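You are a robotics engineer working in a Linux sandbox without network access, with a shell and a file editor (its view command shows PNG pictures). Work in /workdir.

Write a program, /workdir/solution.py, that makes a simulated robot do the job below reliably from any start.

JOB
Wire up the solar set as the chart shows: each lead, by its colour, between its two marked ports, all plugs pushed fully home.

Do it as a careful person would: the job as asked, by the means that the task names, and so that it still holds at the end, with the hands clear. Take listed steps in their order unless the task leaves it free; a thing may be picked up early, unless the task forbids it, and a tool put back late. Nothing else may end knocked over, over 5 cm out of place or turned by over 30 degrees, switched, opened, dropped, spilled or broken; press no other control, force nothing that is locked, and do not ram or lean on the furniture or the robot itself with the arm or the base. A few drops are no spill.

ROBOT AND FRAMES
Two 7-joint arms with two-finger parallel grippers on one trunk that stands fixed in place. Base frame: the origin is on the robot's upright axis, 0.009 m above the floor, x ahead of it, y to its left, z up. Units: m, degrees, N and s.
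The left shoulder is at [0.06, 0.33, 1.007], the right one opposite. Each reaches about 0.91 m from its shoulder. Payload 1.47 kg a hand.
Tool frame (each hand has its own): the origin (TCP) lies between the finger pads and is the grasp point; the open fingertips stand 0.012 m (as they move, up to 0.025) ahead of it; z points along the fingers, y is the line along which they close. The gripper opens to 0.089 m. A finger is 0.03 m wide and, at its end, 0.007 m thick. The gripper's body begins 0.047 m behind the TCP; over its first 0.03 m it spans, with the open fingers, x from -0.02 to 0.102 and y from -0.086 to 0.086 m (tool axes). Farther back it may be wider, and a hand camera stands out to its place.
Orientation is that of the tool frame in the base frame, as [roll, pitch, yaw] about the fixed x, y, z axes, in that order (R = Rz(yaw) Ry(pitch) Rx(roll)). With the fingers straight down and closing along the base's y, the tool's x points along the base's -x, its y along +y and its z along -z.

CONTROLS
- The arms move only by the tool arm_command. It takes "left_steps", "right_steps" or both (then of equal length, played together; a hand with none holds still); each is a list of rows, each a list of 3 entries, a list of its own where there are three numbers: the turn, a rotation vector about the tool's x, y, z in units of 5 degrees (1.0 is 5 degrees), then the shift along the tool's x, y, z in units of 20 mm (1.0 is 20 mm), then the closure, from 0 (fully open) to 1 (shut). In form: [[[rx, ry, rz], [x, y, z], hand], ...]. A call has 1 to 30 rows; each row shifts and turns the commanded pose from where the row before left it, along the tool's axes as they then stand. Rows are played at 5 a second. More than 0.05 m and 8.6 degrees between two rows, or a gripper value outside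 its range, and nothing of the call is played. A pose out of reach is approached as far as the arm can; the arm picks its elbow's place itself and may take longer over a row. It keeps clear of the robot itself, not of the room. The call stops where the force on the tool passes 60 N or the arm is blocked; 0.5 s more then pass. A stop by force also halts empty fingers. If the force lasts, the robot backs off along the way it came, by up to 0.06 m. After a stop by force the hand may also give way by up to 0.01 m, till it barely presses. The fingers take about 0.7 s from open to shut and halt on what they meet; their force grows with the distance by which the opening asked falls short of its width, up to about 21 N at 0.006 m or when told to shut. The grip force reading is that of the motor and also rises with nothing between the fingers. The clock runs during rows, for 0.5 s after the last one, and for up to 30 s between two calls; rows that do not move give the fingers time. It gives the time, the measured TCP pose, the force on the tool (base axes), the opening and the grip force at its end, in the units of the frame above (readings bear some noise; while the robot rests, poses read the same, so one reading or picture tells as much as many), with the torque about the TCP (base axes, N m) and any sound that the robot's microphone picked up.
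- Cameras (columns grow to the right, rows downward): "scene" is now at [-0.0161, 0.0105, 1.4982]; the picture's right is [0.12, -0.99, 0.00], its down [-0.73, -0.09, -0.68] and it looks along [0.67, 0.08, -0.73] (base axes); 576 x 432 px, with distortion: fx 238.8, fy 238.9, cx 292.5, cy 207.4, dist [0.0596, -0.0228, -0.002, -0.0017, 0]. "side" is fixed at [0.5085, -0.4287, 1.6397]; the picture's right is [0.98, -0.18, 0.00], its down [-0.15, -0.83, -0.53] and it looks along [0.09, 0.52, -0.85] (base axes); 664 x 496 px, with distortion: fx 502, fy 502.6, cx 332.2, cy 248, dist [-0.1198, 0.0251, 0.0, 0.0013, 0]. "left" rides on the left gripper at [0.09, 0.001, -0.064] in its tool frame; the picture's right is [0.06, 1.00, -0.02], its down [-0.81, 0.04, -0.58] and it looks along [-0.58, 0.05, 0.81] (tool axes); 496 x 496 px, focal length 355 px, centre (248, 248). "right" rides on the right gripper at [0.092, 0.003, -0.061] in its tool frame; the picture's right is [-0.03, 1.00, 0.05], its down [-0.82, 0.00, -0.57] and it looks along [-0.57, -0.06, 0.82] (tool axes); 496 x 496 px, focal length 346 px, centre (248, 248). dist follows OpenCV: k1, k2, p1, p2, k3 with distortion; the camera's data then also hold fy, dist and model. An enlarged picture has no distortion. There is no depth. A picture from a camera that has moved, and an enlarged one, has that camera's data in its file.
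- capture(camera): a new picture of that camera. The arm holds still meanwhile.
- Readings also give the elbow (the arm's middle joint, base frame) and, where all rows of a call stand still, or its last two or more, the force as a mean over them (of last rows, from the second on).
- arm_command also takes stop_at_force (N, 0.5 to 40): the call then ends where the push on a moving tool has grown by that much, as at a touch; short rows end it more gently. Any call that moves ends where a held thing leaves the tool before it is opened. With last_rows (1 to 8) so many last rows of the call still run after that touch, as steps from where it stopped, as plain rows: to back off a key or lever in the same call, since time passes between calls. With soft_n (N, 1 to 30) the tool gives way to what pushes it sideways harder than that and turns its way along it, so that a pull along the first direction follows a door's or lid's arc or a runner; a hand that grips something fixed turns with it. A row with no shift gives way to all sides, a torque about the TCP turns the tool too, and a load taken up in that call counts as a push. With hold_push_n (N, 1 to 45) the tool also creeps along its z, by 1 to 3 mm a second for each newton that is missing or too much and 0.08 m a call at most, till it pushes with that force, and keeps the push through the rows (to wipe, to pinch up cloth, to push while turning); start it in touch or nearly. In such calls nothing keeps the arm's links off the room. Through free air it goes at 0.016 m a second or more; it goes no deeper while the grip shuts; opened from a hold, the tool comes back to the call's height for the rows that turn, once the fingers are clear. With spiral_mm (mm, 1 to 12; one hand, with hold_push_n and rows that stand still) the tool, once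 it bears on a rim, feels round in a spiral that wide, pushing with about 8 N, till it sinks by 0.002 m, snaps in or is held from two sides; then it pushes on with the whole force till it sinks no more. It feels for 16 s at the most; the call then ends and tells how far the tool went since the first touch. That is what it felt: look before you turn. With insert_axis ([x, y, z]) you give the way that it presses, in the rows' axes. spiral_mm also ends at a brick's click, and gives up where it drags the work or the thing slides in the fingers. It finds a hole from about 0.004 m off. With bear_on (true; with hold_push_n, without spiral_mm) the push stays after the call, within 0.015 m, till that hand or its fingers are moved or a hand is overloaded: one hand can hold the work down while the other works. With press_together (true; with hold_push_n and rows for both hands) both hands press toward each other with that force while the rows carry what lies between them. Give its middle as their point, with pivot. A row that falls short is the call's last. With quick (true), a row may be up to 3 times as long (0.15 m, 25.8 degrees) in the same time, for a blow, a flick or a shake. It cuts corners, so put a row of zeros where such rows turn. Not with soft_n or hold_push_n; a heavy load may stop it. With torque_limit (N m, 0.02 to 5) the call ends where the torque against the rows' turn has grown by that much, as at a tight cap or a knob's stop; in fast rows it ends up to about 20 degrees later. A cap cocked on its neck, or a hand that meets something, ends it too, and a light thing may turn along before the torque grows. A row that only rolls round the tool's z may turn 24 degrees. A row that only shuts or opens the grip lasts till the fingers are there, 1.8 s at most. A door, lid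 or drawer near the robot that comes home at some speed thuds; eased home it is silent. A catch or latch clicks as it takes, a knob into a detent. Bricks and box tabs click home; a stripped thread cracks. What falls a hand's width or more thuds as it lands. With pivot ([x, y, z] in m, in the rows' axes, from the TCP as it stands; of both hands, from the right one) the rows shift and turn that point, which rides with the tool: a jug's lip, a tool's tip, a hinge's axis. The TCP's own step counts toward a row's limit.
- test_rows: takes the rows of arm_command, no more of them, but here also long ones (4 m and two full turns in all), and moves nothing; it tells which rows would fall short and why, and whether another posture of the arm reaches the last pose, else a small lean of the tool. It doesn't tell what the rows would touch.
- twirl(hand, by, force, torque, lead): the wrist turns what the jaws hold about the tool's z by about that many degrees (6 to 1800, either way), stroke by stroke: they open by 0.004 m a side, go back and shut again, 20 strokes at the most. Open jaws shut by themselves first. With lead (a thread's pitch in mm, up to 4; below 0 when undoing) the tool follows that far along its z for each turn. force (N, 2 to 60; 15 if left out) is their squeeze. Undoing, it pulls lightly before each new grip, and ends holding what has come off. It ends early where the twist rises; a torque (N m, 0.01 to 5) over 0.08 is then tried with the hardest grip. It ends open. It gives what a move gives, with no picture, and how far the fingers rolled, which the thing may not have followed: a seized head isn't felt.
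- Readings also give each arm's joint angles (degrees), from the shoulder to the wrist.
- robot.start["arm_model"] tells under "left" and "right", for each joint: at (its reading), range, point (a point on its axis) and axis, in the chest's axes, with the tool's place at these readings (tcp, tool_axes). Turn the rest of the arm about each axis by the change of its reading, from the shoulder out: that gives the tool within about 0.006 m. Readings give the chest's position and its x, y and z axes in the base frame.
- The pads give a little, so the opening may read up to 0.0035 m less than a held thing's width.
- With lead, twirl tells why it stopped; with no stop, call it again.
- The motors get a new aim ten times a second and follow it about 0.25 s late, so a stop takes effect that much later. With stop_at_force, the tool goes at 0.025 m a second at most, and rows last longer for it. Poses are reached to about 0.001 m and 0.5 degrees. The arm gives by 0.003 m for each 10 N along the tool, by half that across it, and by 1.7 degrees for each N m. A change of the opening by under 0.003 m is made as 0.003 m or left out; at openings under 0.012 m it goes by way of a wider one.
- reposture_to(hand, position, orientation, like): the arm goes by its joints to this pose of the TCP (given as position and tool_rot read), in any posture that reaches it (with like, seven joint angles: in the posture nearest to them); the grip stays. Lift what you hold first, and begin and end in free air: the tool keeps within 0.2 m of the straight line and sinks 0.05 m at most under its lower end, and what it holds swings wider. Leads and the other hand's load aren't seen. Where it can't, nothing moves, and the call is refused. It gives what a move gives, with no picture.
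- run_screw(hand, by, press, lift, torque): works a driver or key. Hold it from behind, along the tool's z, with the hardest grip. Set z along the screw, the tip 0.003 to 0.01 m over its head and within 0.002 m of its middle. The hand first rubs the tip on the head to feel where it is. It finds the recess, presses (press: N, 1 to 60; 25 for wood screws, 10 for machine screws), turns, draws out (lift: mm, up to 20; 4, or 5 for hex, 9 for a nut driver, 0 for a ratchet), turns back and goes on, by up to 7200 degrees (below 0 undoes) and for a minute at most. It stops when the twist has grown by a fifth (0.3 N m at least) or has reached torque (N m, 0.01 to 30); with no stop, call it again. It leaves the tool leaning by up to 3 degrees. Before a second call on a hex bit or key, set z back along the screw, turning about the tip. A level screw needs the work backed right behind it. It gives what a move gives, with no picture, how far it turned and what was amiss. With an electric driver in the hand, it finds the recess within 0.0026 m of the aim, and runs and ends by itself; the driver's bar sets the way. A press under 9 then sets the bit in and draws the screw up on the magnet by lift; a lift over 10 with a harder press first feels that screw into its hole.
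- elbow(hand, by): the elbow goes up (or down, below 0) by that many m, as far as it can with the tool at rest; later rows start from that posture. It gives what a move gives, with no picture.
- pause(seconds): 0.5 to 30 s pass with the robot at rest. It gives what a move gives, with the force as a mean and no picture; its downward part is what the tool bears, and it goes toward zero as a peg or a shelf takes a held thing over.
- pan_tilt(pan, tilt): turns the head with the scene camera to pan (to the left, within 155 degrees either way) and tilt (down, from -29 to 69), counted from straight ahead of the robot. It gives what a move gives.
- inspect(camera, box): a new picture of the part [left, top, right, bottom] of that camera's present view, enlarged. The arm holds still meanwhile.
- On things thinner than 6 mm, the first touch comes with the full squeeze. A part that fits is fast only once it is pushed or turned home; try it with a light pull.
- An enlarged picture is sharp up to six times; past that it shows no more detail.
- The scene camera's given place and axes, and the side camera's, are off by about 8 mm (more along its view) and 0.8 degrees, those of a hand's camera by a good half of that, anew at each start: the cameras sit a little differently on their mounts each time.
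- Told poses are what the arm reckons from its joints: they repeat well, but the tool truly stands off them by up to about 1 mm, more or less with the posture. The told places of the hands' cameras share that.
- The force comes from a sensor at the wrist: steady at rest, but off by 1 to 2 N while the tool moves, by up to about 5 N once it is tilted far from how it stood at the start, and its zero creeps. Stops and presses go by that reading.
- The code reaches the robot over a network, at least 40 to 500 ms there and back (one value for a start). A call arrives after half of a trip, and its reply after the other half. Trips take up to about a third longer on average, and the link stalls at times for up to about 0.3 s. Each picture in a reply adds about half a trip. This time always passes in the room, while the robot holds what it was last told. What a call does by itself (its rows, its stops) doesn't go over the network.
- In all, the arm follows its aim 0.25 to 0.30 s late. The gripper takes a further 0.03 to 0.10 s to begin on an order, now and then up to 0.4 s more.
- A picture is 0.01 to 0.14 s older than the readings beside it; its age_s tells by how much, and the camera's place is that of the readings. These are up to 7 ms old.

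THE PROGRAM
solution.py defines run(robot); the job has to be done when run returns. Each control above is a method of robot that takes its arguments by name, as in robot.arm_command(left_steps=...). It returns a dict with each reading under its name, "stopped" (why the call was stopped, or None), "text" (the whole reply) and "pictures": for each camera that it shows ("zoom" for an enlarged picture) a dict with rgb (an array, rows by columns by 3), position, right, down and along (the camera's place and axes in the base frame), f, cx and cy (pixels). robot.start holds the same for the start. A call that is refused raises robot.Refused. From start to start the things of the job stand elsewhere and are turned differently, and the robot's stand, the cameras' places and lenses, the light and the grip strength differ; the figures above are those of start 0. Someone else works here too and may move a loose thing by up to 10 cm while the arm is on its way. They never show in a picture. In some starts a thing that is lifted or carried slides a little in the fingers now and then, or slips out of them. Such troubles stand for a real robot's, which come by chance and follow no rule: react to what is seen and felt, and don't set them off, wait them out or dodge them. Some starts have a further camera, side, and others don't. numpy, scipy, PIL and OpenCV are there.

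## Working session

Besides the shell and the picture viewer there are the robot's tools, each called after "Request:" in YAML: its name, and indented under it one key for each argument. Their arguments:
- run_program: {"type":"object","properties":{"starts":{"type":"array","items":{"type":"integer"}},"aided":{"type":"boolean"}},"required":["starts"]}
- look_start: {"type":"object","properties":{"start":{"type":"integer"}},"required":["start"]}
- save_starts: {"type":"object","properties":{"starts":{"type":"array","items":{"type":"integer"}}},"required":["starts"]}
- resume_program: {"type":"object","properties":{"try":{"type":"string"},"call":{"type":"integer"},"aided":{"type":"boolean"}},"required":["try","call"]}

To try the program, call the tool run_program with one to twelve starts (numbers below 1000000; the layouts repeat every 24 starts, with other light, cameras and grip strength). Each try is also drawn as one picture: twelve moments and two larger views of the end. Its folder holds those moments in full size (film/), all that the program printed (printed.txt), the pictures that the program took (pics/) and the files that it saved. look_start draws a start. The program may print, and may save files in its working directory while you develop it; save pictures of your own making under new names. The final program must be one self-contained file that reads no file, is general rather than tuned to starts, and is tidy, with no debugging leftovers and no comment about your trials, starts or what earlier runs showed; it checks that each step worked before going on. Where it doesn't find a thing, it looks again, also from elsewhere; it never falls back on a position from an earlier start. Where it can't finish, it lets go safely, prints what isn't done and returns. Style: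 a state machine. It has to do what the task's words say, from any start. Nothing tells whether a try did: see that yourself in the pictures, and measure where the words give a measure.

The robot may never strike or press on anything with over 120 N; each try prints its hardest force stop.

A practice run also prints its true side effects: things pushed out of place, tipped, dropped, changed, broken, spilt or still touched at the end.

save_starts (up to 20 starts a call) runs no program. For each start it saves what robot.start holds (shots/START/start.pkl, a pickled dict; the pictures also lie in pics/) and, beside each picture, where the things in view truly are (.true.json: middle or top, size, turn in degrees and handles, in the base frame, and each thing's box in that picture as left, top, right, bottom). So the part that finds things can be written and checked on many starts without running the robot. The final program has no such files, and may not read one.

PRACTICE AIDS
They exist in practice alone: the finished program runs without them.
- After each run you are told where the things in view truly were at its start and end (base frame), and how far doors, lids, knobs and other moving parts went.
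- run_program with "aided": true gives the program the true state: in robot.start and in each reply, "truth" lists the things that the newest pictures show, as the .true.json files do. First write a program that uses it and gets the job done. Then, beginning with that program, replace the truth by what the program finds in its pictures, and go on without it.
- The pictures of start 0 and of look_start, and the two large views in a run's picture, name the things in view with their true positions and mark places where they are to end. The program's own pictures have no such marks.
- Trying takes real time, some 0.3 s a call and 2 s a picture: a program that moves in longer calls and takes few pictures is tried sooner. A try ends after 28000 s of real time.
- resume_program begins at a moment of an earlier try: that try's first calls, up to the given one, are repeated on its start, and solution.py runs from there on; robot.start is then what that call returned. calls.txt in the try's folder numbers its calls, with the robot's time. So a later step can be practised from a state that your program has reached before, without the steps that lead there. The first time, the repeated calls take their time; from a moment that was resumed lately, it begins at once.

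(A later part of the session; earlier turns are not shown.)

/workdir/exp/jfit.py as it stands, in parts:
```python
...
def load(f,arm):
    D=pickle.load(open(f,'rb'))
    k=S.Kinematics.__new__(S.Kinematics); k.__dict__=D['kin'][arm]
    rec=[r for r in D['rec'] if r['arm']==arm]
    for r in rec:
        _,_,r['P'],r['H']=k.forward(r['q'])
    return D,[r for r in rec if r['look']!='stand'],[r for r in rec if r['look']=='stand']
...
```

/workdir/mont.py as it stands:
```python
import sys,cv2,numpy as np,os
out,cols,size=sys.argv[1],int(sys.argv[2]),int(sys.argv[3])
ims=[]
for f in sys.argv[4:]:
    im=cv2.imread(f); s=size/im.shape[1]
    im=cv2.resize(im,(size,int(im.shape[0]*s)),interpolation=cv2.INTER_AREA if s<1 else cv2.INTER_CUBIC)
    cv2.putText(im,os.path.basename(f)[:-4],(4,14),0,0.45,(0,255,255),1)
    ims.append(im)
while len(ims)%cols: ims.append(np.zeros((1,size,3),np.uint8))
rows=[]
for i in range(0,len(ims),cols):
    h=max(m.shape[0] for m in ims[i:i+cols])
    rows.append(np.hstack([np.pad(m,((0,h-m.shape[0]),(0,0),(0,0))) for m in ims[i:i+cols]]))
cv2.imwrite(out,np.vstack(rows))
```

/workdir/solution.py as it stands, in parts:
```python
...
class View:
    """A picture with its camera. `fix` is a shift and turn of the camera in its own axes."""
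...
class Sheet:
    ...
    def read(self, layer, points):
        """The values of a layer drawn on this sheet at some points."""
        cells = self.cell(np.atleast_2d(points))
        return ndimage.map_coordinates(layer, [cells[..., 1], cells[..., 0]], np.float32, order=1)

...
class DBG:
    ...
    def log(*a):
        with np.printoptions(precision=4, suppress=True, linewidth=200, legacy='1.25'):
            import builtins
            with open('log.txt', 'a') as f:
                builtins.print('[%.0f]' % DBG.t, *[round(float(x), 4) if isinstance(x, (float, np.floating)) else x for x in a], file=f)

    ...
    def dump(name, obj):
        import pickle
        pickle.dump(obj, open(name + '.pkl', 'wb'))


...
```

```bash
cd /workdir && cat src/32_ports*; cut -c1-200 runs/047_start114/log.txt | head -60; ls runs/047_start114/pics | head -80
```

```text
# Half width and half height of each kind of opening.
OPENINGS = {'round': (3.0 * MM, 3.0 * MM), 'usb_a': (6.4 * MM, 2.6 * MM), 'usb_c': (4.6 * MM, 1.6 * MM)}
# Device, marking and kind of every port of the set.
PORTS = [('SOLAR PANEL', 'OUT', 'round'), ('CHARGE CONTROLLER', 'SOLAR', 'round'),
         ('CHARGE CONTROLLER', 'BATTERY', 'round'), ('HOUSE BATTERY', 'CHARGE', 'round'),
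         ('HOUSE BATTERY', 'FAN', 'round'), ('HOUSE BATTERY', 'LAMP', 'round'),
         ('HOUSE BATTERY', 'USB', 'usb_a'), ('WEATHER RADIO', 'POWER', 'usb_c'),
         ('CAMP LANTERN', 'POWER', 'round'), ('CABIN FAN', 'POWER', 'round')]
COLOURS = ('yellow', 'red', 'blue', 'green', 'black')
# The likely errors of a hand's camera (shift and turn) and of the arm's seven joints.
ARM_DOUBT = np.array([4 * MM, 4 * MM, 7 * MM] + [0.008] * 3 + [0.002] * 7)


@dataclass(eq=False)
class Port:
    device: str
    label: str
    kind: str
    point: np.ndarray
    colour: str = ''
    filled: bool = False                            # a plug is in it
    snapped: bool = False                           # it has been heard to snap
    home: bool = False                              # and has been seen to be fully in
    attempts: int = 0
    missed_by: list = field(default_factory=list)   # the arm, for each time that a plug did not find it
    springy: bool = False                           # its plug has sprung out of fingers that eased their grip
    plug_length: float = 0.0                        # of the body of the plug that is in it
    plugged_by: Arm = None
    sighting: tuple = ()                            # view and pixel in which the head saw it
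    as_seen_by: dict = field(default_factory=dict)  # its place as each arm has measured it

    def __str__(self):
        return f'{self.device} {self.label}'

    def place_for(self, arm):
        """Where an arm that has measured the port has to aim for it."""
        return arm.as_told(self.as_seen_by[arm])


def word_pattern(ink):
    """A word's ink, cropped to its bounds and brought to one size, as a unit vector."""
    rows, cols = np.nonzero(ink > 0.45 * ink.max())
    if len(rows) < 12:
        return np.zeros(96 * 16)
    crop = ink[rows.min():rows.max() + 1, cols.min():cols.max() + 1].astype(np.float32)
    pattern = cv2.GaussianBlur(cv2.resize(crop, (96, 16), interpolation=cv2.INTER_AREA), (0, 0), 1.6, sigmaY=1.0)
    pattern -= pattern.mean()
    return pattern.ravel() / (np.linalg.norm(pattern) + 1e-9)


def likeness(ink, word):
    """How well some ink, from 0 to 1, reads as a word."""
    page = Image.new('L', (700, 70))
    ImageDraw.Draw(page).text((8, 8), word, 255, ImageFont.load_default(44), stroke_width=1)
    return float(word_pattern(ink) @ word_pattern(np.asarray(page)))


def opening_outline(kind, margin, count=16):
    """Points (right, down) on the outline of an opening, widened by a margin."""
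    angles = np.arange(count) * 2 * np.pi / count
    outline = np.stack([np.cos(angles), np.sin(angles)], 1)
    if kind != 'round':
        outline /= np.abs(outline).max(1, keepdims=True)
    return outline * (np.array(OPENINGS[kind]) + margin)


def opening_score(image, step, kind):
    """High where a dark opening of this kind has a lighter rim and a plain face around it."""
    light = cv2.GaussianBlur(np.log(image.mean(-1) + 12), (0, 0), 0.25 * MM / step)

    def on_outline(layer, margin):
        return np.array([cv2.warpAffine(layer, np.float32([[1, 0, -x], [0, 1, -y]]), layer.shape[::-1],
                                        borderMode=cv2.BORDER_REPLICATE)
                         for x, y in opening_outline(kind, margin) / step])

    inside = np.maximum(np.sort(on_outline(light, -1.1 * MM), 0)[-4], light)
    rim = np.maximum(np.maximum(on_outline(light, 0.1 * MM), on_outline(light, 0.45 * MM)), on_outline(light, 0.8 * MM))
    face = on_outline(light, 3.0 * MM)
    return np.sort(rim, 0)[2] - inside - 2 * face.std(0)


def find_openings(views, middle, heading, height):
    """Likely openings in the upright plane of the faces, as (score, point, kind)."""
    sheet = Sheet(middle, -leftward(heading), -UP, 1.0, height, 0.6 * MM)
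    image, seen = sheet.draw(views)
    scores = np.array([opening_score(image, sheet.step, kind) * seen for kind in OPENINGS])
    return [(value, sheet.point(col, row), list(OPENINGS)[scores[:, row, col].argmax()])
            for value, col, row in peaks(scores.max(0), 25, 0.03, 30)]


def line_of_openings(openings, eye, height):
    """Middle and heading of the level line at this height that holds most of the openings."""
    points = np.array([eye + (p - eye) * (height - eye[2]) / (p[2] - eye[2]) for _, p, _ in openings])
    best = np.zeros(len(points), bool)
    for a, b in itertools.combinations(points, 2):
        if level_distance(a, b) > 0.2:
            near = np.abs((points - a) @ np.cross(unit(b - a), UP)) < 4 * MM
            best = near if near.sum() > best.sum() else best
    if best.sum() < 6:
        raise Setback('no row of ports in view')
    return fit_row(points[best])


def fit_row(points):
    """Middle of a row of ports, and the heading in which plugs go into them."""
    points = np.array(points)
    middle = points.mean(0)
    along = np.append(np.linalg.svd((points - middle)[:, :2])[2][0], 0.0)
    inward = np.cross(along, UP)
    spread = (points - middle) @ along
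    return middle + along * (spread.min() + spread.max()) / 2, heading_of(inward * np.sign(inward @ middle))


def face_likeness(colour, device):
    """How well the colour of a face, against that of the whole row, suits a device."""
    red, green, blue = np.log(colour)
    if device == 'CAMP LANTERN':
        return float(np.clip((green - red) / 0.4, 0, 1))
    if device == 'WEATHER RADIO':
        return float(red - blue > 0.5)
    if device == 'CHARGE CONTROLLER':
        return float(blue - red > 0.5)
    neutral = np.ptp([red, green, blue]) < 0.5
    return float(neutral and (green > 0.05) == (device == 'CABIN FAN'))


def marking_over(views, point, heading):
    """The ink of the marking over an opening, and the colour of the face there."""
    marking = Sheet(point + UP * 19.5 * MM, -leftward(heading), -UP, 46 * MM, 15 * MM, 0.4 * MM).draw(views)[0]
    light = marking.mean(-1)
    ink = max((cv2.morphologyEx(light, way, disc(5)) for way in (cv2.MORPH_TOPHAT, cv2.MORPH_BLACKHAT)),
              key=lambda layer: np.sum(layer * np.abs(light - np.median(light))))
    return ink, np.median(marking, (0, 1))


def name_ports(views, middle, heading):
    """All ports of the set, told apart by their markings, their shape and their device's colour."""
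    middle, heading = line_of_openings(find_openings(views, middle, heading, 0.24), views[0].origin, middle[2])
    openings = find_openings(views, middle, heading, 0.03)
    if len(openings) < len(PORTS):
        raise Setback('not all ports are in view')
    right = -leftward(heading)
    usual = np.median(Sheet(middle - UP * 0.08, right, -UP, 0.7, 0.06, 4 * MM).draw(views)[0], (0, 1))
    fits = np.zeros((len(openings), len(PORTS)))
    for i, (value, point, kind) in enumerate(openings):
        ink, face = marking_over(views, point, heading)
        for j, (device, label, wanted) in enumerate(PORTS):
            fits[i, j] = (likeness(ink, label) + 0.3 * (kind == wanted) + min(value, 0.15)
                          + 0.3 * face_likeness((face + 5) / (usual + 5), device))
    ports = []
    for j, i in zip(*linear_sum_assignment(fits.T, maximize=True)):
        DBG.log('port', PORTS[j], openings[i][0], (openings[i][1] - middle) @ right, (openings[i][1] - middle)[2], fits[i, j], np.sort(fits[i])[-2])  # DBG
        if fits[i, j] < 0.85:
            raise Setback(f'the port {PORTS[j][1]} was not made out')
        point = openings[i][1]
        view = min(views, key=lambda v: np.abs(v.project(point) / v.size - 0.5).max())
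        ports.append(Port(*PORTS[j], point, sighting=(view, view.project(point))))
    return ports


def sight_port(view, port, guess, heading, doubt):
    """The pixel of the port's middle in a close view, sought within `doubt` of a guess, or None."""
    right = -leftward(heading)
    sheet = Sheet(guess, right, -UP, 2 * doubt + 24 * MM, 3 * doubt + 16 * MM, 0.3 * MM)
    image, seen = sheet.draw([view])
    light = cv2.GaussianBlur(np.log(image.mean(-1) + 12), (0, 0), 1.5)
    detail = np.abs(light - cv2.GaussianBlur(light, (0, 0), 4))
    around = np.vstack([opening_outline(port.kind, margin * MM, 32) for margin in range(3, 9)]) @ [right, -UP]
    found = []
    for value, col, row in peaks(opening_score(image, sheet.step, port.kind) * seen, 41, 0.08, 6):
        point = sheet.point(col, row)
        clutter = sheet.read(detail, point + around).mean()   # tells a letter O from an opening
        DBG.cands.append((port.label, value, clutter, *((point - guess) @ np.array([right, UP]).T)))  # DBG
        if clutter < 0.015 + 0.02 * value:
            marked = likeness(marking_over([view], point, heading)[0], port.label) - 0.5 if doubt > 0.015 else 0
            found.append((min(value, 0.5) + 2 * marked - 5 * clutter, point))
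    value, point = max(found, key=lambda item: item[0], default=(0, None))
    if value < 0.05:
        return None
    close = Sheet(point, right, -UP, *(2 * np.array(OPENINGS[port.kind]) + 6 * MM), 0.08 * MM)
    image, seen = close.draw([view])
    if not seen.all():
        return None
    slopes = np.gradient(cv2.GaussianBlur(image.mean(-1), (0, 0), 2))
    symmetry = -sum(fftconvolve(slope, slope) for slope in slopes)
    row, col = np.unravel_index(symmetry.argmax(), symmetry.shape)
    return view.project(close.point(col / 2, row / 2))


def sight_miss(view, pixel, point, fix):
    """By how many metres a camera with this fix sees the point beside the pixel."""
    view.correct(fix)
    return (view.project(point) - pixel) / view.focal * np.linalg.norm(point - view.origin)


def adjust_arm(kinematics, sightings):
    """The errors of an arm and its camera, and the ports' places, that best explain all (port, view, pixel, angles)."""
    ports = list(dict.fromkeys(port for port, *_ in sightings))
    guesses, count = np.array([port.point for port in ports]), len(ARM_DOUBT)
    levers = [kinematics.levers(angles, port.point) for port, *_, angles in sightings]

    def places(values):
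        return dict(zip(ports, guesses + values[count:].reshape(-1, 3)))

    def misses(values):
        place = places(values)
        return np.array([sight_miss(view, pixel, place[port] - values[6:count] @ lever, values[:6])
                         for (port, view, pixel, _), lever in zip(sightings, levers)])

    def misfit(values):
        return np.concatenate([misses(values).ravel() / (0.2 * MM), values[:count] / ARM_DOUBT, values[count:] / 0.05])

    rough = least_squares(misfit, np.zeros(count + guesses.size), x_scale=MM, max_nfev=8).x
    fit = least_squares(misfit, rough, x_scale=MM, loss='soft_l1', f_scale=2, max_nfev=20).x
    return fit[:count], places(fit), np.linalg.norm(misses(fit), axis=1)


# ---------------------------------------------------------------- reading the chart

def chart_boxes(view):
    """Corners (clockwise from top left) of the chart's framed boxes, in rows of two."""
    light = cv2.resize(view.rgb.mean(-1).astype(np.float32), None, fx=2, fy=2, interpolation=cv2.INTER_CUBIC)
    light = cv2.GaussianBlur(light, (0, 0), 1.0)
    paper = cv2.blur(cv2.morphologyEx(light, cv2.MORPH_CLOSE, disc(7)), (9, 9))
    for share in (0.85, 0.9, 0.8, 0.93):
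        boxes = []
        count, labels, stats, _ = cv2.connectedComponentsWithStats(np.uint8(light > share * paper), connectivity=4)
        for label in range(1, count):
            if 0.003 < stats[label, cv2.CC_STAT_AREA] / light.size < 0.05:
                points = np.argwhere(labels == label)[:, ::-1].astype(np.float32)
                hull = cv2.convexHull(points)
                corners = points[[np.argmax(points @ way) for way in ((-1, -1), (1, -1), (1, 1), (-1, 1))]]
                width, height = np.linalg.norm(corners[[1, 3]] - corners[0], axis=1)
                if cv2.contourArea(corners) > 0.88 * cv2.contourArea(hull) and 2 * height < width < 5 * height:
                    boxes.append(corners / 2 - 0.25)
        if len(boxes) == 2 * len(COLOURS):
            boxes.sort(key=lambda box: box[:, 0].mean())
            return list(zip(*(sorted(column, key=lambda box: box[:, 1].mean())
                              for column in (boxes[:len(COLOURS)], boxes[len(COLOURS):]))))
    raise Setback('the chart was not made out')


def chart_ink(view, corners):
    """The ink inside four corners of the chart, redrawn upright."""
    warp = cv2.getPerspectiveTransform(np.float32(corners), np.float32([[0, 0], [239, 0], [239, 79], [0, 79]]))
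    light = cv2.warpPerspective(view.rgb.max(-1).astype(np.float32), warp, (240, 80), flags=cv2.INTER_CUBIC)
    return np.clip(1 - light / np.percentile(light, 75), 0, 1)


def read_chart(view, ports):
    """Gives each port the colour of the lead that the chart shows for it."""
    port_fits, colour_fits = [], []
    for left, right in chart_boxes(view):
        for box in (left, right):
            ink = chart_ink(view, box)[4:-2, 3:-3]
            split = 24 + int(np.argmin(ink[24:40].sum(1)))
            port_fits.append([likeness(ink[:split], port.device) + likeness(ink[split:], port.label) for port in ports])
        lift = (left[1] - left[2]) * 0.1
        ink = chart_ink(view, np.array([left[1], right[0], right[3], left[2]]) + lift)[:, 36:-36]
        split = 38 + int(np.argmin(ink[38:56].sum(1)))
        colour_fits.append([likeness(ink[:split], colour.upper()) for colour in COLOURS])
    port_fits, colour_fits = np.array(port_fits), np.array(colour_fits)
    boxes, named = linear_sum_assignment(port_fits, maximize=True)
    rows, colours = linear_sum_assignment(colour_fits, maximize=True)
    DBG.log('chart', named, colours, (port_fits[boxes, named]).round(2), (port_fits[boxes, named] - np.sort(port_fits, 1)[:, -2]).round(2), colour_fits[rows, colours].round(2), np.sort(colour_fits, 1)[:, -2].round(2))  # DBG
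    if port_fits[boxes, named].min() < 0.6 or colour_fits[rows, colours].min() < 0.4:
        raise Setback('the chart was not legible')
    for box, index in zip(boxes, named):
        ports[index].colour = COLOURS[colours[box // 2]]
[0] >> find_ports 
[6] not all ports are in view
[6] not all ports are in view
[6] not all ports are in view
[19] port ('SOLAR PANEL', 'OUT', 'round') 0.519 -0.3822 0.0 1.7022 0.8462
[19] port ('CHARGE CONTROLLER', 'SOLAR', 'round') 0.686 -0.2388 -0.0012 1.6588 0.8043
[19] port ('CHARGE CONTROLLER', 'BATTERY', 'round') 0.6284 -0.18 -0.0006 1.5101 0.7814
[19] port ('HOUSE BATTERY', 'CHARGE', 'round') 0.6182 -0.0822 0.0006 1.4822 0.8678
[19] port ('HOUSE BATTERY', 'FAN', 'round') 0.5161 -0.0312 0.0006 1.6445 0.7832
[19] port ('HOUSE BATTERY', 'LAMP', 'round') 0.5834 0.0198 0.0006 1.5876 0.9599
[19] port ('HOUSE BATTERY', 'USB', 'usb_a') 0.6405 0.0702 0.0006 1.6514 0.7298
[19] port ('WEATHER RADIO', 'POWER', 'usb_c') 0.8196 0.171 -0.0012 1.5899 0.9899
[19] port ('CAMP LANTERN', 'POWER', 'round') 0.8027 0.2718 0.0 1.6009 1.3009
[19] port ('CABIN FAN', 'POWER', 'round') 1.0433 0.3828 0.0 1.6079 1.3262
[19] >> read_chart 
[26] chart [0 1 2 3 4 9 5 8 6 7] [0 1 2 3 4] [1.7  1.59 1.77 1.46 1.57 1.66 1.57 1.63 1.63 1.55] [1.53 0.71 0.88 0.37 0.66 0.73 0.47 0.74 0.62 0.77] [0.69 0.79 0.95 0.84 0.81] [0.15 0.05 0.1  0.27 0.1
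[26] >> measure_row 
[34] not sighted SOLAR PANEL OUT (0, 55, 0, 0.3, 14, -20)
[37] not sighted SOLAR PANEL OUT (0, 55, 0, 0.3, -14, -20)
[40] not sighted SOLAR PANEL OUT (20, 55, 0, 0.34, 0, -20)
[43] SETBACK measure_row CABIN FAN POWER
[46] not sighted SOLAR PANEL OUT (0, 55, 0, 0.3, 14, -20)
[49] not sighted SOLAR PANEL OUT (0, 55, 0, 0.3, -14, -20)
[51] not sighted SOLAR PANEL OUT (20, 55, 0, 0.34, 0, -20)
[54] SETBACK measure_row CAMP LANTERN POWER
[57] not sighted SOLAR PANEL OUT (0, 55, 0, 0.3, 14, -20)
[60] not sighted SOLAR PANEL OUT (0, 55, 0, 0.3, -14, -20)
[63] not sighted SOLAR PANEL OUT (20, 55, 0, 0.34, 0, -20)
[66] SETBACK measure_row WEATHER RADIO POWER
[69] not sighted SOLAR PANEL OUT (0, 55, 0, 0.3, 14, -20)
[72] not sighted SOLAR PANEL OUT (0, 55, 0, 0.3, -14, -20)
[75] not sighted SOLAR PANEL OUT (20, 55, 0, 0.34, 0, -20)
[78] SETBACK measure_row HOUSE BATTERY USB
[80] not sighted SOLAR PANEL OUT (0, 55, 0, 0.3, 14, -20)
[84] not sighted SOLAR PANEL OUT (0, 55, 0, 0.3, -14, -20)
[86] not sighted SOLAR PANEL OUT (20, 55, 0, 0.34, 0, -20)
[89] SETBACK measure_row SOLAR PANEL OUT
[92] not sighted SOLAR PANEL OUT (0, 55, 0, 0.3, 14, -20)
[95] not sighted SOLAR PANEL OUT (0, 55, 0, 0.3, -14, -20)
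[98] not sighted SOLAR PANEL OUT (20, 55, 0, 0.34, 0, -20)
[100] SETBACK measure_row CHARGE CONTROLLER SOLAR
[104] not sighted SOLAR PANEL OUT (0, 55, 0, 0.3, 14, -20)
[106] not sighted SOLAR PANEL OUT (0, 55, 0, 0.3, -14, -20)
[109] not sighted SOLAR PANEL OUT (20, 55, 0, 0.34, 0, -20)
[112] not sighted SOLAR PANEL OUT (-20, 55, 0, 0.34, 0, -20)
[112] SETBACK measure_row CHARGE CONTROLLER BATTERY
[115] not sighted SOLAR PANEL OUT (0, 55, 0, 0.3, 14, -20)
[118] not sighted SOLAR PANEL OUT (0, 55, 0, 0.3, -14, -20)
[121] not sighted SOLAR PANEL OUT (20, 55, 0, 0.34, 0, -20)
[124] SETBACK measure_row HOUSE BATTERY CHARGE
[124] SETBACK no port could be measured 
[124] >> finish 
[129] END [0, 0, 0, 0, 0, 0, 0, 0, 0, 0] [0, 0, 0, 0, 0, 0, 0, 0, 0, 0] 20.2011
000_left.json
000_left.png
000_right.json
000_right.png
000_scene.json
000_scene.png
000_side.json
000_side.png
004_scene.json
004_scene.png
005_zoom.json
005_zoom.png
006_zoom.json
006_zoom.png
007_zoom.json
007_zoom.png
008_zoom.json
008_zoom.png
009_zoom.json
009_zoom.png
010_zoom.json
010_zoom.png
011_zoom.json
011_zoom.png
012_zoom.json
012_zoom.png
013_zoom.json
013_zoom.png
015_zoom.json
015_zoom.png
016_zoom.json
016_zoom.png
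017_zoom.json
017_zoom.png
022_scene.json
022_scene.png
023_zoom.json
023_zoom.png
024_zoom.json
024_zoom.png
025_zoom.json
025_zoom.png
026_zoom.json
026_zoom.png
029_scene.json
029_scene.png
030_zoom.json
030_zoom.png
037_zoom.json
037_zoom.png
042_zoom.json
042_zoom.png
046_zoom.json
046_zoom.png
051_zoom.json
051_zoom.png
055_zoom.json
055_zoom.png
060_zoom.json
060_zoom.png
064_zoom.json
064_zoom.png
069_zoom.json
069_zoom.png
073_zoom.json
073_zoom.png
078_zoom.json
078_zoom.png
082_zoom.json
082_zoom.png
087_zoom.json
087_zoom.png
091_zoom.json
091_zoom.png
096_zoom.json
096_zoom.png
100_zoom.json
100_zoom.png
105_zoom.json
105_zoom.png
```

```bash
cd /workdir && R=runs/047_start114; python3 mont.py /tmp/m.png 3 500 $R/pics/022_scene.png $R/pics/037_zoom.png $R/pics/042_zoom.png $R/pics/046_zoom.png $R/pics/051_zoom.png $R/pics/004_scene.png; sed -n 30,56p $R/calls.txt | cut -c1-160
```

```text
30 33.2 s arm_command
31 34.3 s pause
32 34.4 s inspect
33 34.8 s test_rows
34 36.2 s arm_command
35 37.3 s pause
36 37.4 s inspect
37 37.8 s test_rows
38 39.0 s arm_command
39 40.1 s pause
40 40.2 s inspect
41 40.6 s test_rows
42 41.8 s arm_command
43 42.9 s pause
44 42.9 s inspect
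45 43.3 s test_rows
46 44.6 s arm_command
47 45.7 s pause
48 45.8 s inspect
49 46.1 s test_rows
50 47.5 s arm_command
51 48.6 s pause
52 48.7 s inspect
53 49.1 s test_rows
54 50.3 s arm_command
55 51.4 s pause
56 51.5 s inspect
```

View /tmp/m.png

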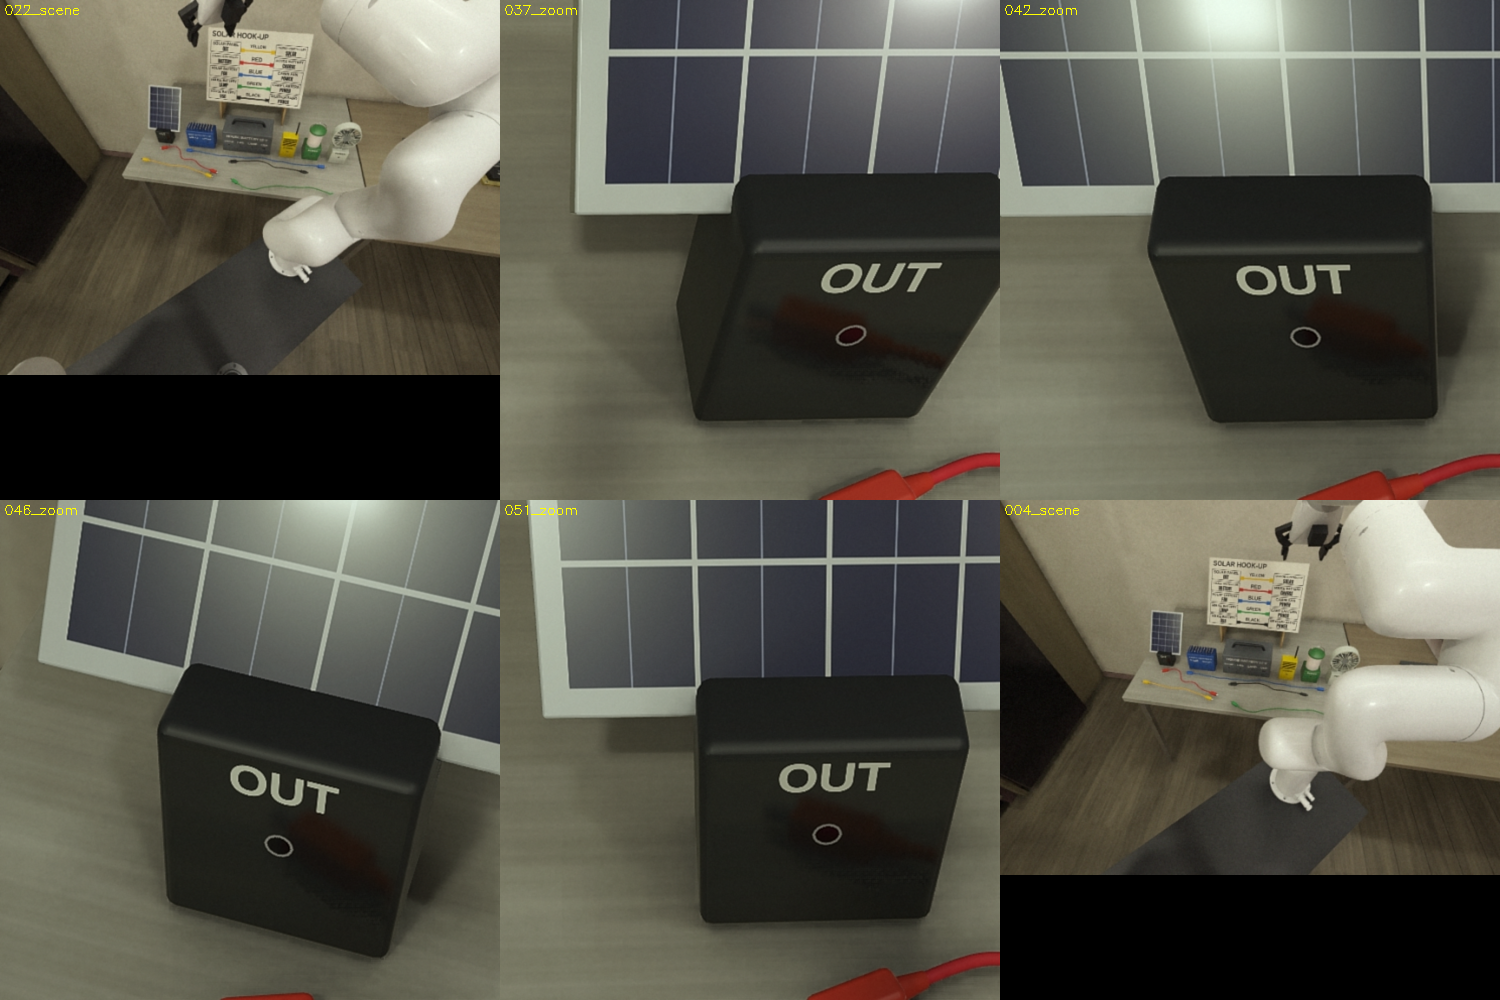

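```bash
cd /workdir && cat dev.py; ls exp; cat src/dbg* | head -80; cat src/10_geometry* | sed -n 1,200p
```

```text
import json,cv2,numpy as np
def load(f):
    d=json.load(open(f[:-4]+'.json'))
    for k in ('position','right','down','along','dist'):
        if k in d: d[k]=np.array(d[k],float)
    d['rgb']=cv2.imread(f)[:,:,::-1].copy()
    return d
def ray(p,uv):
    d=p['along']+p['right']*(uv[0]-p['cx'])/p['f']+p['down']*(uv[1]-p['cy'])/p['f']
    return p['position'],d/np.linalg.norm(d)
def tri(rs):
    A=sum(np.eye(3)-np.outer(d,d) for o,d in rs); b=sum((np.eye(3)-np.outer(d,d))@o for o,d in rs)
    return np.linalg.solve(A,b)
base.py
cal.py
calfit.py
calset.pkl
calset.py
choice.py
col.py
dark.py
ds.py
e1.py
e2.py
edges.py
entry.py
finals.py
first.py
held.py
held2.py
jfit.py
jfit2.py
jfit3.py
kin.py
lay.py
n2.py
n3.py
n4.py
nv.py
peek.py
peril.py
plan.py
replay.py
scan.py
scan2.py
scan3.py
see.py
snaps.py
tries.py
tv.py
unused.py
widths.py

class DBG:
    t = 0
    verbose = False
    n = 0
    cands = []

    @staticmethod
    def log(*a):
        with np.printoptions(precision=4, suppress=True, linewidth=200, legacy='1.25'):
            import builtins
            with open('log.txt', 'a') as f:
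                builtins.print('[%.0f]' % DBG.t, *[round(float(x), 4) if isinstance(x, (float, np.floating)) else x for x in a], file=f)

    @staticmethod
    def reply(arm, reply):
        DBG.t = reply['t']
        arm.joints = reply[arm.name + '_joint angles']
        arm.elbow = reply[arm.name + '_elbow']
        extra = [l for l in reply['text'].splitlines() if not l.startswith(('t:', 'left_', 'right_', 'chest', 'head pan', 'left joints', 'right joints')) and 'as much as was asked' not in l]
        extra = [l for l in extra if 'first touch' not in l and 'sank and bears' not in l and l != 'heard: snap' and ' so far' not in l]
        if extra or DBG.verbose:
            DBG.log('MSG', arm.name, extra, arm.position, arm.force, arm.width)

    @staticmethod
    def begin(port, gap, p0=None):
        DBG.gap = gap
        DBG.p0 = p0
        with open('steps.txt', 'a') as f:
            f.write('\n[%.0f] %s %s:' % (DBG.t, port.device.split()[1][:3] + port.label[:3], port.kind[-1]))

    @staticmethod
    def step(arm, d, f0, give):
        if DBG.p0 is None: DBG.p0 = arm.position
        o = (arm.position - DBG.p0) * 1000
        with open('steps.txt', 'a') as f:
            f.write(' %.1f/%.0fN(%.1f,%.1f|%.0f,%.0f)%s' % (DBG.gap(arm.position) * 1000, (f0 - arm.force) @ d, o @ np.cross(UP, d), o[2], (f0 - arm.force) @ np.cross(UP, d), (f0 - arm.force)[2], '*' * arm.heard_snap()))
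        with open('give.txt', 'a') as f:
            f.write(' '.join('%.5f' % v for v in (arm.name == 'left', *d, *(f0 - arm.force), *give, *arm.position, *arm.angles)) + '\n')

    @staticmethod
    def wrist(gap, arm):
        if gap < 0.06: DBG.log('WRIST', gap, np.degrees(arm.angles).round())

    @staticmethod
    def save(name, img):
        DBG.n += 1
        img = np.clip(img, 0, 255).astype(np.uint8)
        cv2.imwrite('d%03d_%s.jpg' % (DBG.n, name), img[..., ::-1] if img.ndim == 3 else img)

    @staticmethod
    def dump(name, obj):
        import pickle
        pickle.dump(obj, open(name + '.pkl', 'wb'))


    @staticmethod
    def truth(w):
        if 'truth' not in w.bench.robot.start: return []
        t = w.bench.robot.capture(camera=w.errand.arm.name if w.errand else 'scene')['truth']
        return t if isinstance(t, list) else t['things']

    @staticmethod
    def mark(tv, plugs):
        im = np.clip(tv.image / np.median(tv.image, (0, 1)) * 150, 0, 255).astype(np.uint8).copy()
        im[cv2.morphologyEx((np.max(list(tv.layers.values()), 0) > 0.6).astype(np.uint8), cv2.MORPH_GRADIENT, np.ones((2, 2))) > 0] = 255
        for p in plugs:
            cv2.arrowedLine(im, np.int32(tv.sheet.cell(p.point(-p.length / 2))), np.int32(tv.sheet.cell(p.point(p.length / 2))), (255, 0, 255), 1)
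        return im

    @staticmethod
    def survey(w):
        DBG.save('survey', DBG.mark(w.view, sum(w.loose.values(), [])))
        DBG.log('pic', DBG.n)

    @staticmethod
    def snapshot(w):
        import pickle
        class P(pickle.Pickler):
            def persistent_id(self, o):
"""Wires up the solar set: finds the ports, reads the chart, then plugs in each lead and sees that it is home.

The state machine is the class Wiring at the end; what comes before it sees, plans and moves for it.
"""
import contextlib
import functools
import itertools
import re
from dataclasses import dataclass, field

import cv2
import numpy as np
from PIL import Image, ImageDraw, ImageFont
from scipy import ndimage
from scipy.optimize import least_squares, linear_sum_assignment
from scipy.signal import fftconvolve
from scipy.sparse import csgraph
from scipy.spatial.transform import Rotation

UP = np.array([0.0, 0.0, 1.0])
MM = 0.001


class Setback(Exception):
    """A step did not work; the state machine recovers and tries another way."""


# ---------------------------------------------------------------- geometry

def unit(v):
    return np.asarray(v, float) / np.linalg.norm(v)


def ahead(heading):
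    """The level unit vector of a heading in degrees."""
    a = np.radians(heading)
    return np.array([np.cos(a), np.sin(a), 0.0])


def leftward(heading):
    return ahead(heading + 90)


def heading_of(v):
    return float(np.degrees(np.arctan2(v[1], v[0])))


def wrap(angle):
    return (angle + 180) % 360 - 180


def at_height(point, z):
    return np.array([point[0], point[1], z])


def level_distance(a, b):
    return float(np.hypot(a[0] - b[0], a[1] - b[1]))


def tool_axes(heading, tilt, roll=0.0):
    """Tool axes with the fingers leaning from straight down toward the heading, camera on top."""
    lean = Rotation.from_euler('ZXY', [heading, roll, -tilt], degrees=True).as_matrix()
    return lean @ np.diag([1.0, -1.0, -1.0])


def turn_between(a, b):
    """The rotation vector in degrees, in the axes a, that turns the axes a into the axes b."""
    return Rotation.from_matrix(a.T @ b).as_rotvec(degrees=True)


def floats(values):
    return [float(v) for v in values]


def meeting_point(rays):
    """The point nearest to all rays, each given as (origin, unit direction)."""
    across = [np.eye(3) - np.outer(d, d) for _, d in rays]
    return np.linalg.solve(sum(across), sum(m @ o for m, (o, _) in zip(across, rays)))


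class View:
    """A picture with its camera. `fix` is a shift and turn of the camera in its own axes."""

    def __init__(self, picture, fix=None):
        self.rgb = np.asarray(picture['rgb'])
        self.told_origin = np.asarray(picture['position'], float)
        told = np.array([picture['right'], picture['down'], picture['along']], float).T
        self.told_axes = Rotation.from_matrix(told).as_matrix()
        self.focal = np.array([picture['f'], picture.get('fy', picture['f'])], float)
        self.centre = np.array([picture['cx'], picture['cy']], float) - 0.5
        self.dist = np.asarray(picture['dist'], float) if picture.get('dist') is not None else None
        self.size = np.array(self.rgb.shape[1::-1])
        self.correct(np.zeros(6) if fix is None else fix)

    def correct(self, fix):
        self.origin = self.told_origin + self.told_axes @ fix[:3]
        self.axes = self.told_axes @ Rotation.from_rotvec(fix[3:]).as_matrix()
        return self

    def project(self, points):
        c = (np.asarray(points, float) - self.origin) @ self.axes
        depth = np.maximum(c[..., 2], 1e-4)
        x, y = c[..., 0] / depth, c[..., 1] / depth
        if self.dist is not None:
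            k1, k2, p1, p2, k3 = self.dist
            r = np.minimum(x * x + y * y, 3.0)
            gain = 1 + k1 * r + k2 * r ** 2 + k3 * r ** 3
            x, y = (x * gain + 2 * p1 * x * y + p2 * (r + 2 * x * x),
                    y * gain + 2 * p2 * x * y + p1 * (r + 2 * y * y))
        return np.stack([x, y], -1) * self.focal + self.centre

    def ray(self, pixel):
        xy = (np.asarray(pixel, float) - self.centre) / self.focal
        if self.dist is not None:
            xy = cv2.undistortPoints(xy.reshape(1, 1, 2), np.eye(3), self.dist).ravel()
        return self.origin, unit(self.axes @ np.append(xy, 1.0))

    def on_plane(self, pixel, point, normal=UP):
        origin, direction = self.ray(pixel)
        return origin + direction * ((point - origin) @ normal) / (direction @ normal)

    def sample(self, points):
        """The colours at a grid of points, and which of them lie inside the picture."""
        pixels = self.project(points).astype(np.float32)
        row, col = pixels.shape[0] // 2, pixels.shape[1] // 2
        stride = min(np.linalg.norm(pixels[row, col] - pixels[row, col - 1]),
                     np.linalg.norm(pixels[row, col] - pixels[row - 1, col]))
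        source = self.rgb.astype(np.float32)
        if 1.3 < stride < 20:
            source = cv2.GaussianBlur(source, (0, 0), 0.4 * float(stride))
        colours = cv2.remap(source, pixels, None, cv2.INTER_LINEAR, borderMode=cv2.BORDER_REPLICATE)
        return colours, np.all((pixels >= 0) & (pixels <= self.size - 1), -1)


class Sheet:
    """A flat grid of points in the room, onto which pictures are redrawn true to scale."""

    def __init__(self, middle, right, down, width, height, step):
        self.right, self.down, self.step = right, down, step
        self.shape = (int(height / step) | 1, int(width / step) | 1)
        self.corner = middle - (right * (self.shape[1] // 2) + down * (self.shape[0] // 2)) * step
        rows, cols = np.indices(self.shape)
        self.points = self.point(cols[..., None], rows[..., None])

    def point(self, col, row):
        return self.corner + (self.right * col + self.down * row) * self.step

    def cell(self, points):
        """Column and row of points."""
        offset = (np.asarray(points) - self.corner) / self.step
        return np.stack([offset @ self.right, offset @ self.down], -1)

    def read(self, layer, points):
        """The values of a layer drawn on this sheet at some points."""
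        cells = self.cell(np.atleast_2d(points))
        return ndimage.map_coordinates(layer, [cells[..., 1], cells[..., 0]], np.float32, order=1)

    def stroke(self, points, width):
        """A layer with a line of that width through the points."""
        return cv2.polylines(np.zeros(self.shape, np.float32), [np.int32(np.round(self.cell(points)))], False, 1.0,
                             int(round(width / self.step)))

    def draw(self, views):
        """A mosaic of the views, and where any of them shows the sheet."""
        total = np.zeros(self.shape + (3,), np.float32)
        weights = np.zeros(self.shape, np.float32)
        for view in views:
            colours, inside = view.sample(self.points)
            pixels = view.project(self.points)
            border = np.minimum(pixels, view.size - 1 - pixels).min(-1)
            weight = (inside * (np.clip(border, 0, 30) + 0.1)).astype(np.float32)
            total += colours * weight[..., None]
            weights += weight
        seen = weights > 0
        image = total / np.maximum(weights, 1e-6)[..., None]
        if seen.any():
            image[~seen] = np.median(image[seen], 0)
        return image, seen


def disc(radius):
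    size = 2 * int(round(radius)) + 1
    return cv2.getStructuringElement(cv2.MORPH_ELLIPSE, (size, size))


def opened(mask, radius):
    return cv2.morphologyEx(mask.astype(np.uint8), cv2.MORPH_OPEN, disc(radius)) > 0


def closed(mask, radius):
    return cv2.morphologyEx(mask.astype(np.uint8), cv2.MORPH_CLOSE, disc(radius)) > 0


def grown(mask, radius):
    return cv2.dilate(mask.astype(np.uint8), disc(radius)) > 0


def peaks(score, spacing, floor, count):
    """The highest local maxima of a score map as (value, column, row)."""
    rows, cols = np.nonzero((score == ndimage.maximum_filter(score, spacing)) & (score > floor))
```

```bash
cd /workdir && grep -c "not sighted" runs/04[3-7]_*/log.txt | grep -v ":0"; grep -h "not sighted" runs/04[3-7]_*/log.txt | grep -v "OUT (.*0.3" | cut -c1-100 | head -40; grep -c "aside.*none" runs/04[3-7]_*/log.txt | grep -v ":0"; cat exp/calset.py | head -40; cat pics.py; cat exp/base.py | head -30
```

```text
runs/043_start80/log.txt:1
runs/047_start114/log.txt:25
[87] not sighted CABIN FAN POWER (0, 45, 0, 0.2, -24, -27)
# collects calibration sightings of all runs
import sys,glob,re,pickle,numpy as np
sys.path.insert(0,'/workdir')
import solution as S, dev
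out=[]
for r in sorted(glob.glob('/workdir/runs/0[34]*_start*')):
    try:
        L=open(r+'/log.txt').read().splitlines()
        info=pickle.load(open(r+'/ports.pkl','rb'))
    except Exception as e: continue
    T=[float(l.split()[1]) for l in open(r+'/calls.txt') if len(l.split())>3 and l.split()[3] in('inspect','capture')]
    P=sorted((f for f in glob.glob(r+'/pics/*.png') if '/000_' not in f),key=lambda f:int(f.split('/')[-1].split('_')[0]))
    if len(T)!=len(P): continue
    for arm in('right','left'):
        l=[x for x in L if 'adjust '+arm in x]
        if not l: continue
        l=l[0]; t=float(l[1:l.index(']')])
        place=np.array(re.findall(r'\[([^\]]*)\]',l)[-1].split(),float)
        name=min(info['ports'],key=lambda p:np.linalg.norm(p[2]-place))
        i=[p[0] for p in info['ports']].index(name[0])
        port=S.Port(*S.PORTS[i],place)
        fs=[p for tt,p in zip(T,P) if tt<=t+1 and 'zoom' in p][-11:]
        sg=[]
        for f in fs:
            d=dev.load(f); v=S.View(d)
            if np.linalg.norm(v.origin-place)>0.45: continue
            px=S.sight_port(v,port,place,info['heading'],0.012)
            if px is not None:
                d.pop('rgb'); sg.append((d,px,f))
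        z=np.median([p[2][2] for p in info['ports']])
        out.append(dict(run=r.split('/')[-1],arm=arm,i=i,place=place,sg=sg,heading=info['heading'],cam=dev.load(r+f'/pics/000_{arm}.png')))
        out[-1]['cam'].pop('rgb')
print(len(out)); pickle.dump(out,open('/workdir/exp/calset.pkl','wb'))
# usage: python3 pics.py 017_start0 t0 t1 [kind] -> file names of debug pictures between two surveys' times
import sys,re,glob
r,a,b=sys.argv[1],float(sys.argv[2]),float(sys.argv[3]); k=sys.argv[4] if len(sys.argv)>4 else ''
P=[(float(m[1]),int(m[2])) for m in re.finditer(r'\[(\d+)\] pic (\d+)',open(f'/workdir/runs/{r}/log.txt').read())]
lo=max([n for t,n in P if t<=a],default=1); hi=min([n for t,n in P if t>=b],default=999)
print(' '.join(f for f in sorted(glob.glob(f'/workdir/runs/{r}/d*{k}.jpg')) if lo<=int(f.split('/d')[-1][:3])<=hi))
import numpy as np, cv2, pickle
from scipy.spatial.transform import Rotation as Rot

def unit(v):
    v=np.asarray(v,float); return v/np.linalg.norm(v)
def tool_R(yaw,tilt,roll=0):
    """fingers down, camera behind, heading yaw; tilt leans the fingers forward"""
    R0=np.array([[-1,0,0],[0,1,0],[0,0,-1.]])
    return Rot.from_euler('z',yaw,degrees=True).as_matrix()@Rot.from_euler('x',roll,degrees=True).as_matrix()@Rot.from_euler('y',-tilt,degrees=True).as_matrix()@R0
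class Rb:
    def __init__(s,robot):
        s.r=robot; s.last=robot.start; s.grip={'left':0,'right':0}; s.n=0
    def pose(s,h):
        return np.array(s.last[h+'_position']),Rot.from_euler('xyz',s.last[h+'_tool_rot'],degrees=True).as_matrix()
    def rows(s,h,p,R=None,step=0.04,ang=7.5,grip=None):
        p0,R0=s.pose(h)
        if R is None: R=R0
        if grip is not None: s.grip[h]=grip
        p=np.array(p,float)
        rv=Rot.from_matrix(R0.T@R).as_rotvec()
        n=max(1,int(np.ceil(max(np.linalg.norm(p-p0)/step,np.degrees(np.linalg.norm(rv))/ang))))
        rows=[];Rc=R0
        for i in range(n):
            rows.append([list(map(float,np.degrees(rv)/n/5)),list(map(float,Rc.T@(p-p0)/n/0.02)),float(s.grip[h])])
            Rc=Rc@Rot.from_rotvec(rv/n).as_matrix()
        return rows
    def move(s,h,p,R=None,step=0.04,ang=7.5,grip=None,**kw):
        rows=s.rows(h,p,R,step,ang,grip)
        for i in range(0,len(rows),30):
            s.last=s.r.arm_command(**{h+'_steps':rows[i:i+30]},**kw)
```

```bash
cd /workdir && cat src/20_robot* | sed -n 1,140p
```

```text
# ---------------------------------------------------------------- the robot

FULL_OPENING = 0.089
SIDEWAYS_GIVE = 0.3 * MM                # of the arm, for each newton
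HEEL = np.array([-0.015, 0.0, 0.025])   # lower corner of the nearly shut pads, in tool axes
TOE = np.array([0.015, 0.0, 0.025])     # their corner on the camera's side


@functools.lru_cache(64)
def hand_outline(opening):
    """Points on the outside of the fingers, gripper, camera and wrist, in tool axes."""
    pad, knuckle = opening / 2, 0.054 + 0.36 * opening
    fingers = [(-0.015, 0.015, pad + 0.007, 0.025), (-0.015, 0.015, pad + 0.015, 0.014),
               (-0.015, 0.015, pad + 0.017, -0.01), (-0.016, 0.016, pad + 0.034, -0.036),
               (-0.02, 0.02, knuckle, -0.047), (-0.02, 0.02, knuckle, -0.065), (-0.03, 0.03, 0.054, -0.085)]
    sections = fingers + [np.mean(pair, 0) for pair in zip(fingers, fingers[1:])]
    sections += [(0.07, 0.102, 0.025, -0.065), (-0.055, 0.115, 0.028, -0.085), (-0.06, 0.09, 0.028, -0.12)]
    sections += [(-0.04, 0.04, 0.045, z) for z in (-0.12, -0.16, -0.2, -0.25, -0.3)]
    return np.array([(x, y, z) for low, high, half, z in sections
                     for x in np.linspace(low, high, 4 if z > -0.06 else 2)
                     for y in np.linspace(-half, half, 7 if z > -0.06 else 3)])


class Camera:
    def __init__(self, robot, name):
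        self.robot, self.name = robot, name
        self.fix = np.zeros(6)
        self.whole = View(robot.start['pictures'][name])

    def capture(self):
        self.whole = View(self.robot.capture(camera=self.name)['pictures'][self.name], self.fix)
        return self.whole

    def present(self):
        """The camera as it stands now, for aiming."""
        return self.whole.correct(self.fix)

    def enlarge(self, points):
        """An enlarged view that holds the given points as far as the camera sees them."""
        whole = self.present()
        pixels = np.clip(whole.project(points), 0, whole.size)
        share = np.clip(np.max(np.ptp(pixels, axis=0) / whole.size), 1 / 6, 0.98)
        span = np.ceil(whole.size * share)
        corner = np.clip(np.round((pixels.min(0) + pixels.max(0) - span) / 2), 0, whole.size - span)
        reply = self.robot.inspect(camera=self.name, box=[int(v) for v in (*corner, *(corner + span))])
        return View(reply['pictures']['zoom'], self.fix)

    def enlarge_about(self, point, radius):
        right = self.present().axes[:, 0] * radius
        return self.enlarge([point - right, point + right])


class HandCamera(Camera):
    def __init__(self, robot, arm):
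        super().__init__(robot, arm.name)
        self.arm = arm
        self.mount_origin = arm.axes.T @ (self.whole.told_origin - arm.position)
        self.mount_axes = arm.axes.T @ self.whole.told_axes

    def present(self):
        self.whole.told_origin = self.arm.position + self.arm.axes @ self.mount_origin
        self.whole.told_axes = self.arm.axes @ self.mount_axes
        return self.whole.correct(self.fix)

    def enlarge(self, points):
        if not self.arm.steady:
            self.arm.rest()
        return super().enlarge(points)

    def stand_for(self, point, axes, distance, right=0.0, down=0.0):
        """The TCP's place from which the point shows that many degrees right of and below the middle."""
        sight = unit([np.tan(np.radians(right)), np.tan(np.radians(down)), 1.0])
        return point - axes @ (self.mount_origin + self.mount_axes @ sight * distance)


class Kinematics:
    def __init__(self, start, name):
        model = start['arm_model'][name]
        chest, chest_axes = np.array(start['chest position']), np.array(start['chest axes'])
        self.readings = np.radians(model['at'])
        self.low, self.high = np.radians(model['range']).T
        self.points = np.array(model['point']) @ chest_axes + chest
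        self.hinges = np.array([unit(axis) for axis in np.array(model['axis']) @ chest_axes])
        self.crosses = [np.cross(np.eye(3), hinge) for hinge in self.hinges]
        self.tcp = np.array(model['tcp']) @ chest_axes + chest
        self.axes = chest_axes.T @ np.array(model['tool_axes']).T
        self.shoulder = self.points[0]
        elbow, wrist = self.points[3], self.points[5]
        self.length = np.linalg.norm(elbow - self.shoulder) + np.linalg.norm(wrist - elbow)
        to_wrist = self.axes.T @ (wrist - self.tcp)
        self.hand_length, self.wrist_offset = -to_wrist[2], np.hypot(*to_wrist[:2])

    def forward(self, angles):
        """TCP, tool axes, and each joint's point and axis, for angles in radians."""
        turn, shift, points, hinges = np.eye(3), np.zeros(3), [], []
        for point, hinge, cross, angle in zip(self.points, self.hinges, self.crosses, angles - self.readings):
            points.append(turn @ point + shift)
            hinges.append(turn @ hinge)
            step = np.eye(3) + np.sin(angle) * cross + (1 - np.cos(angle)) * cross @ cross
            shift = shift + turn @ (point - step @ point)
            turn = turn @ step
        return turn @ self.tcp + shift, turn @ self.axes, np.array(points), np.array(hinges)

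    def levers(self, angles, point):
        """How far each joint, turning by one radian, would carry a point that rides with the tool."""
        _, _, points, hinges = self.forward(angles)
        return np.cross(hinges, point - points)

    def elbow_up_angles(self, position, axes):
        """Joint angles in degrees that reach a pose with the elbow up, or None."""
        swing = np.radians(heading_of(position - axes[:, 2] * self.hand_length - self.shoulder))
        angles = np.array([swing * np.sign(self.hinges[0][2]), 0.0, 0.0, 1.7, 0.0, 1.0, 0.0])
        for _ in range(80):
            tcp, tool, points, hinges = self.forward(angles)
            error = np.append(position - tcp, 0.3 * Rotation.from_matrix(axes @ tool.T).as_rotvec())
            if np.linalg.norm(error) < 5e-4:
                return np.degrees(angles)
            jacobian = np.vstack([np.cross(hinges, tcp - points).T, 0.3 * hinges.T])
            step = jacobian.T @ np.linalg.solve(jacobian @ jacobian.T + 1e-4 * np.eye(6), error)
            angles = np.clip(angles + step * min(1, 0.3 / np.abs(step).max()), self.low + 0.05, self.high - 0.05)
        return None

    def spare_reach(self, position, axes):
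        """How much farther the arm could stretch at this pose; below zero it is out of reach."""
        to_wrist = position - axes[:, 2] * self.hand_length - self.shoulder
        along = to_wrist @ axes[:, 2]
        across = np.sqrt(max(to_wrist @ to_wrist - along ** 2, 0.0))
        return self.length - np.hypot(along, across - self.wrist_offset)

    def comfort(self, position, axes):
        """How far a pose is from being out of reach or too close to the robot; below zero it won't do."""
        wrist = position - axes[:, 2] * self.hand_length
        return min(self.spare_reach(position, axes), np.linalg.norm(wrist - self.shoulder) - 0.17,
                   level_distance(wrist, self.shoulder) - 0.15, level_distance(wrist, np.zeros(3)) - 0.24)


class Arm:
    """One arm: keeps the commanded pose and turns wanted poses into rows."""
```

```bash
cd /workdir && grep -n "ports.pkl\|dump(" src/* | head; cat > exp/portset.py <<'E'
# hand zooms that look at a port: (file, port index, place, heading, time)
import sys,glob,re,pickle,json,numpy as np
sys.path.insert(0,'/workdir')
import solution as S, dev
out=[]
for r in sorted(glob.glob('/workdir/runs/04[3-7]_start*')):
    try:
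        L=open(r+'/log.txt').read()
        info=pickle.load(open(r+'/ports.pkl','rb'))
    except Exception as e: print(r,e); continue
    T=[float(l.split()[1]) for l in open(r+'/calls.txt') if len(l.split())>3 and l.split()[3] in('inspect','capture')]
    P=sorted((f for f in glob.glob(r+'/pics/*.png') if '/000_' not in f),key=lambda f:int(f.split('/')[-1].split('_')[0]))
    if len(T)!=len(P): print(r,len(T),len(P)); T=[-1]*len(P)
    m=re.search(r'\[(\d+)\] >> survey',L); t0=float(m[1]) if m else 1e9
    for t,f in zip(T,P):
        if 'zoom' not in f: continue
        d=json.load(open(f[:-4]+'.json')); d['rgb']=np.zeros((496,496,3)); v=S.View(d)
        o,ray=v.ray(v.size/2)
        if ray[2]<-0.9: continue
        for i,p in enumerate(info['ports']):
            w=p[2]-o
            if np.linalg.norm(w)<0.45 and np.linalg.norm(np.cross(w,ray))<0.02:
                out.append((f,i,p[2],info['heading'],t,t<=t0, np.linalg.norm(w)*496/v.focal[0]/2))
print(len(out)); pickle.dump(out,open('/workdir/exp/portset.pkl','wb'))
E
python3 exp/portset.py 2>&1 | tail -20; python3 -c "
import cv2;print(cv2.imread('/workdir/runs/047_start114/pics/037_zoom.png').shape)"
```

```text
src/dbg.py:52:    def dump(name, obj):
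src/dbg.py:54:        pickle.dump(obj, open(name + '.pkl', 'wb'))
src/dbg.py:84:        with open('snap_%04d.pkl' % DBG.t, 'wb') as f: P(f).dump((w, DBG.t))
src/dbg.py:115:        DBG.dump('ports', dict(heading=w.bench.heading, ports=[(str(p), p.colour, p.point, p.filled) for p in w.bench.ports]))
/workdir/runs/044_start49 [Errno 2] No such file or directory: '/workdir/runs/044_start49/ports.pkl'
/workdir/runs/044_start51 [Errno 2] No such file or directory: '/workdir/runs/044_start51/ports.pkl'
/workdir/runs/044_start68 [Errno 2] No such file or directory: '/workdir/runs/044_start68/ports.pkl'
/workdir/runs/044_start74 [Errno 2] No such file or directory: '/workdir/runs/044_start74/ports.pkl'
/workdir/runs/044_start79 [Errno 2] No such file or directory: '/workdir/runs/044_start79/ports.pkl'
/workdir/runs/044_start81 [Errno 2] No such file or directory: '/workdir/runs/044_start81/ports.pkl'
2680
(496, 496, 3)
```

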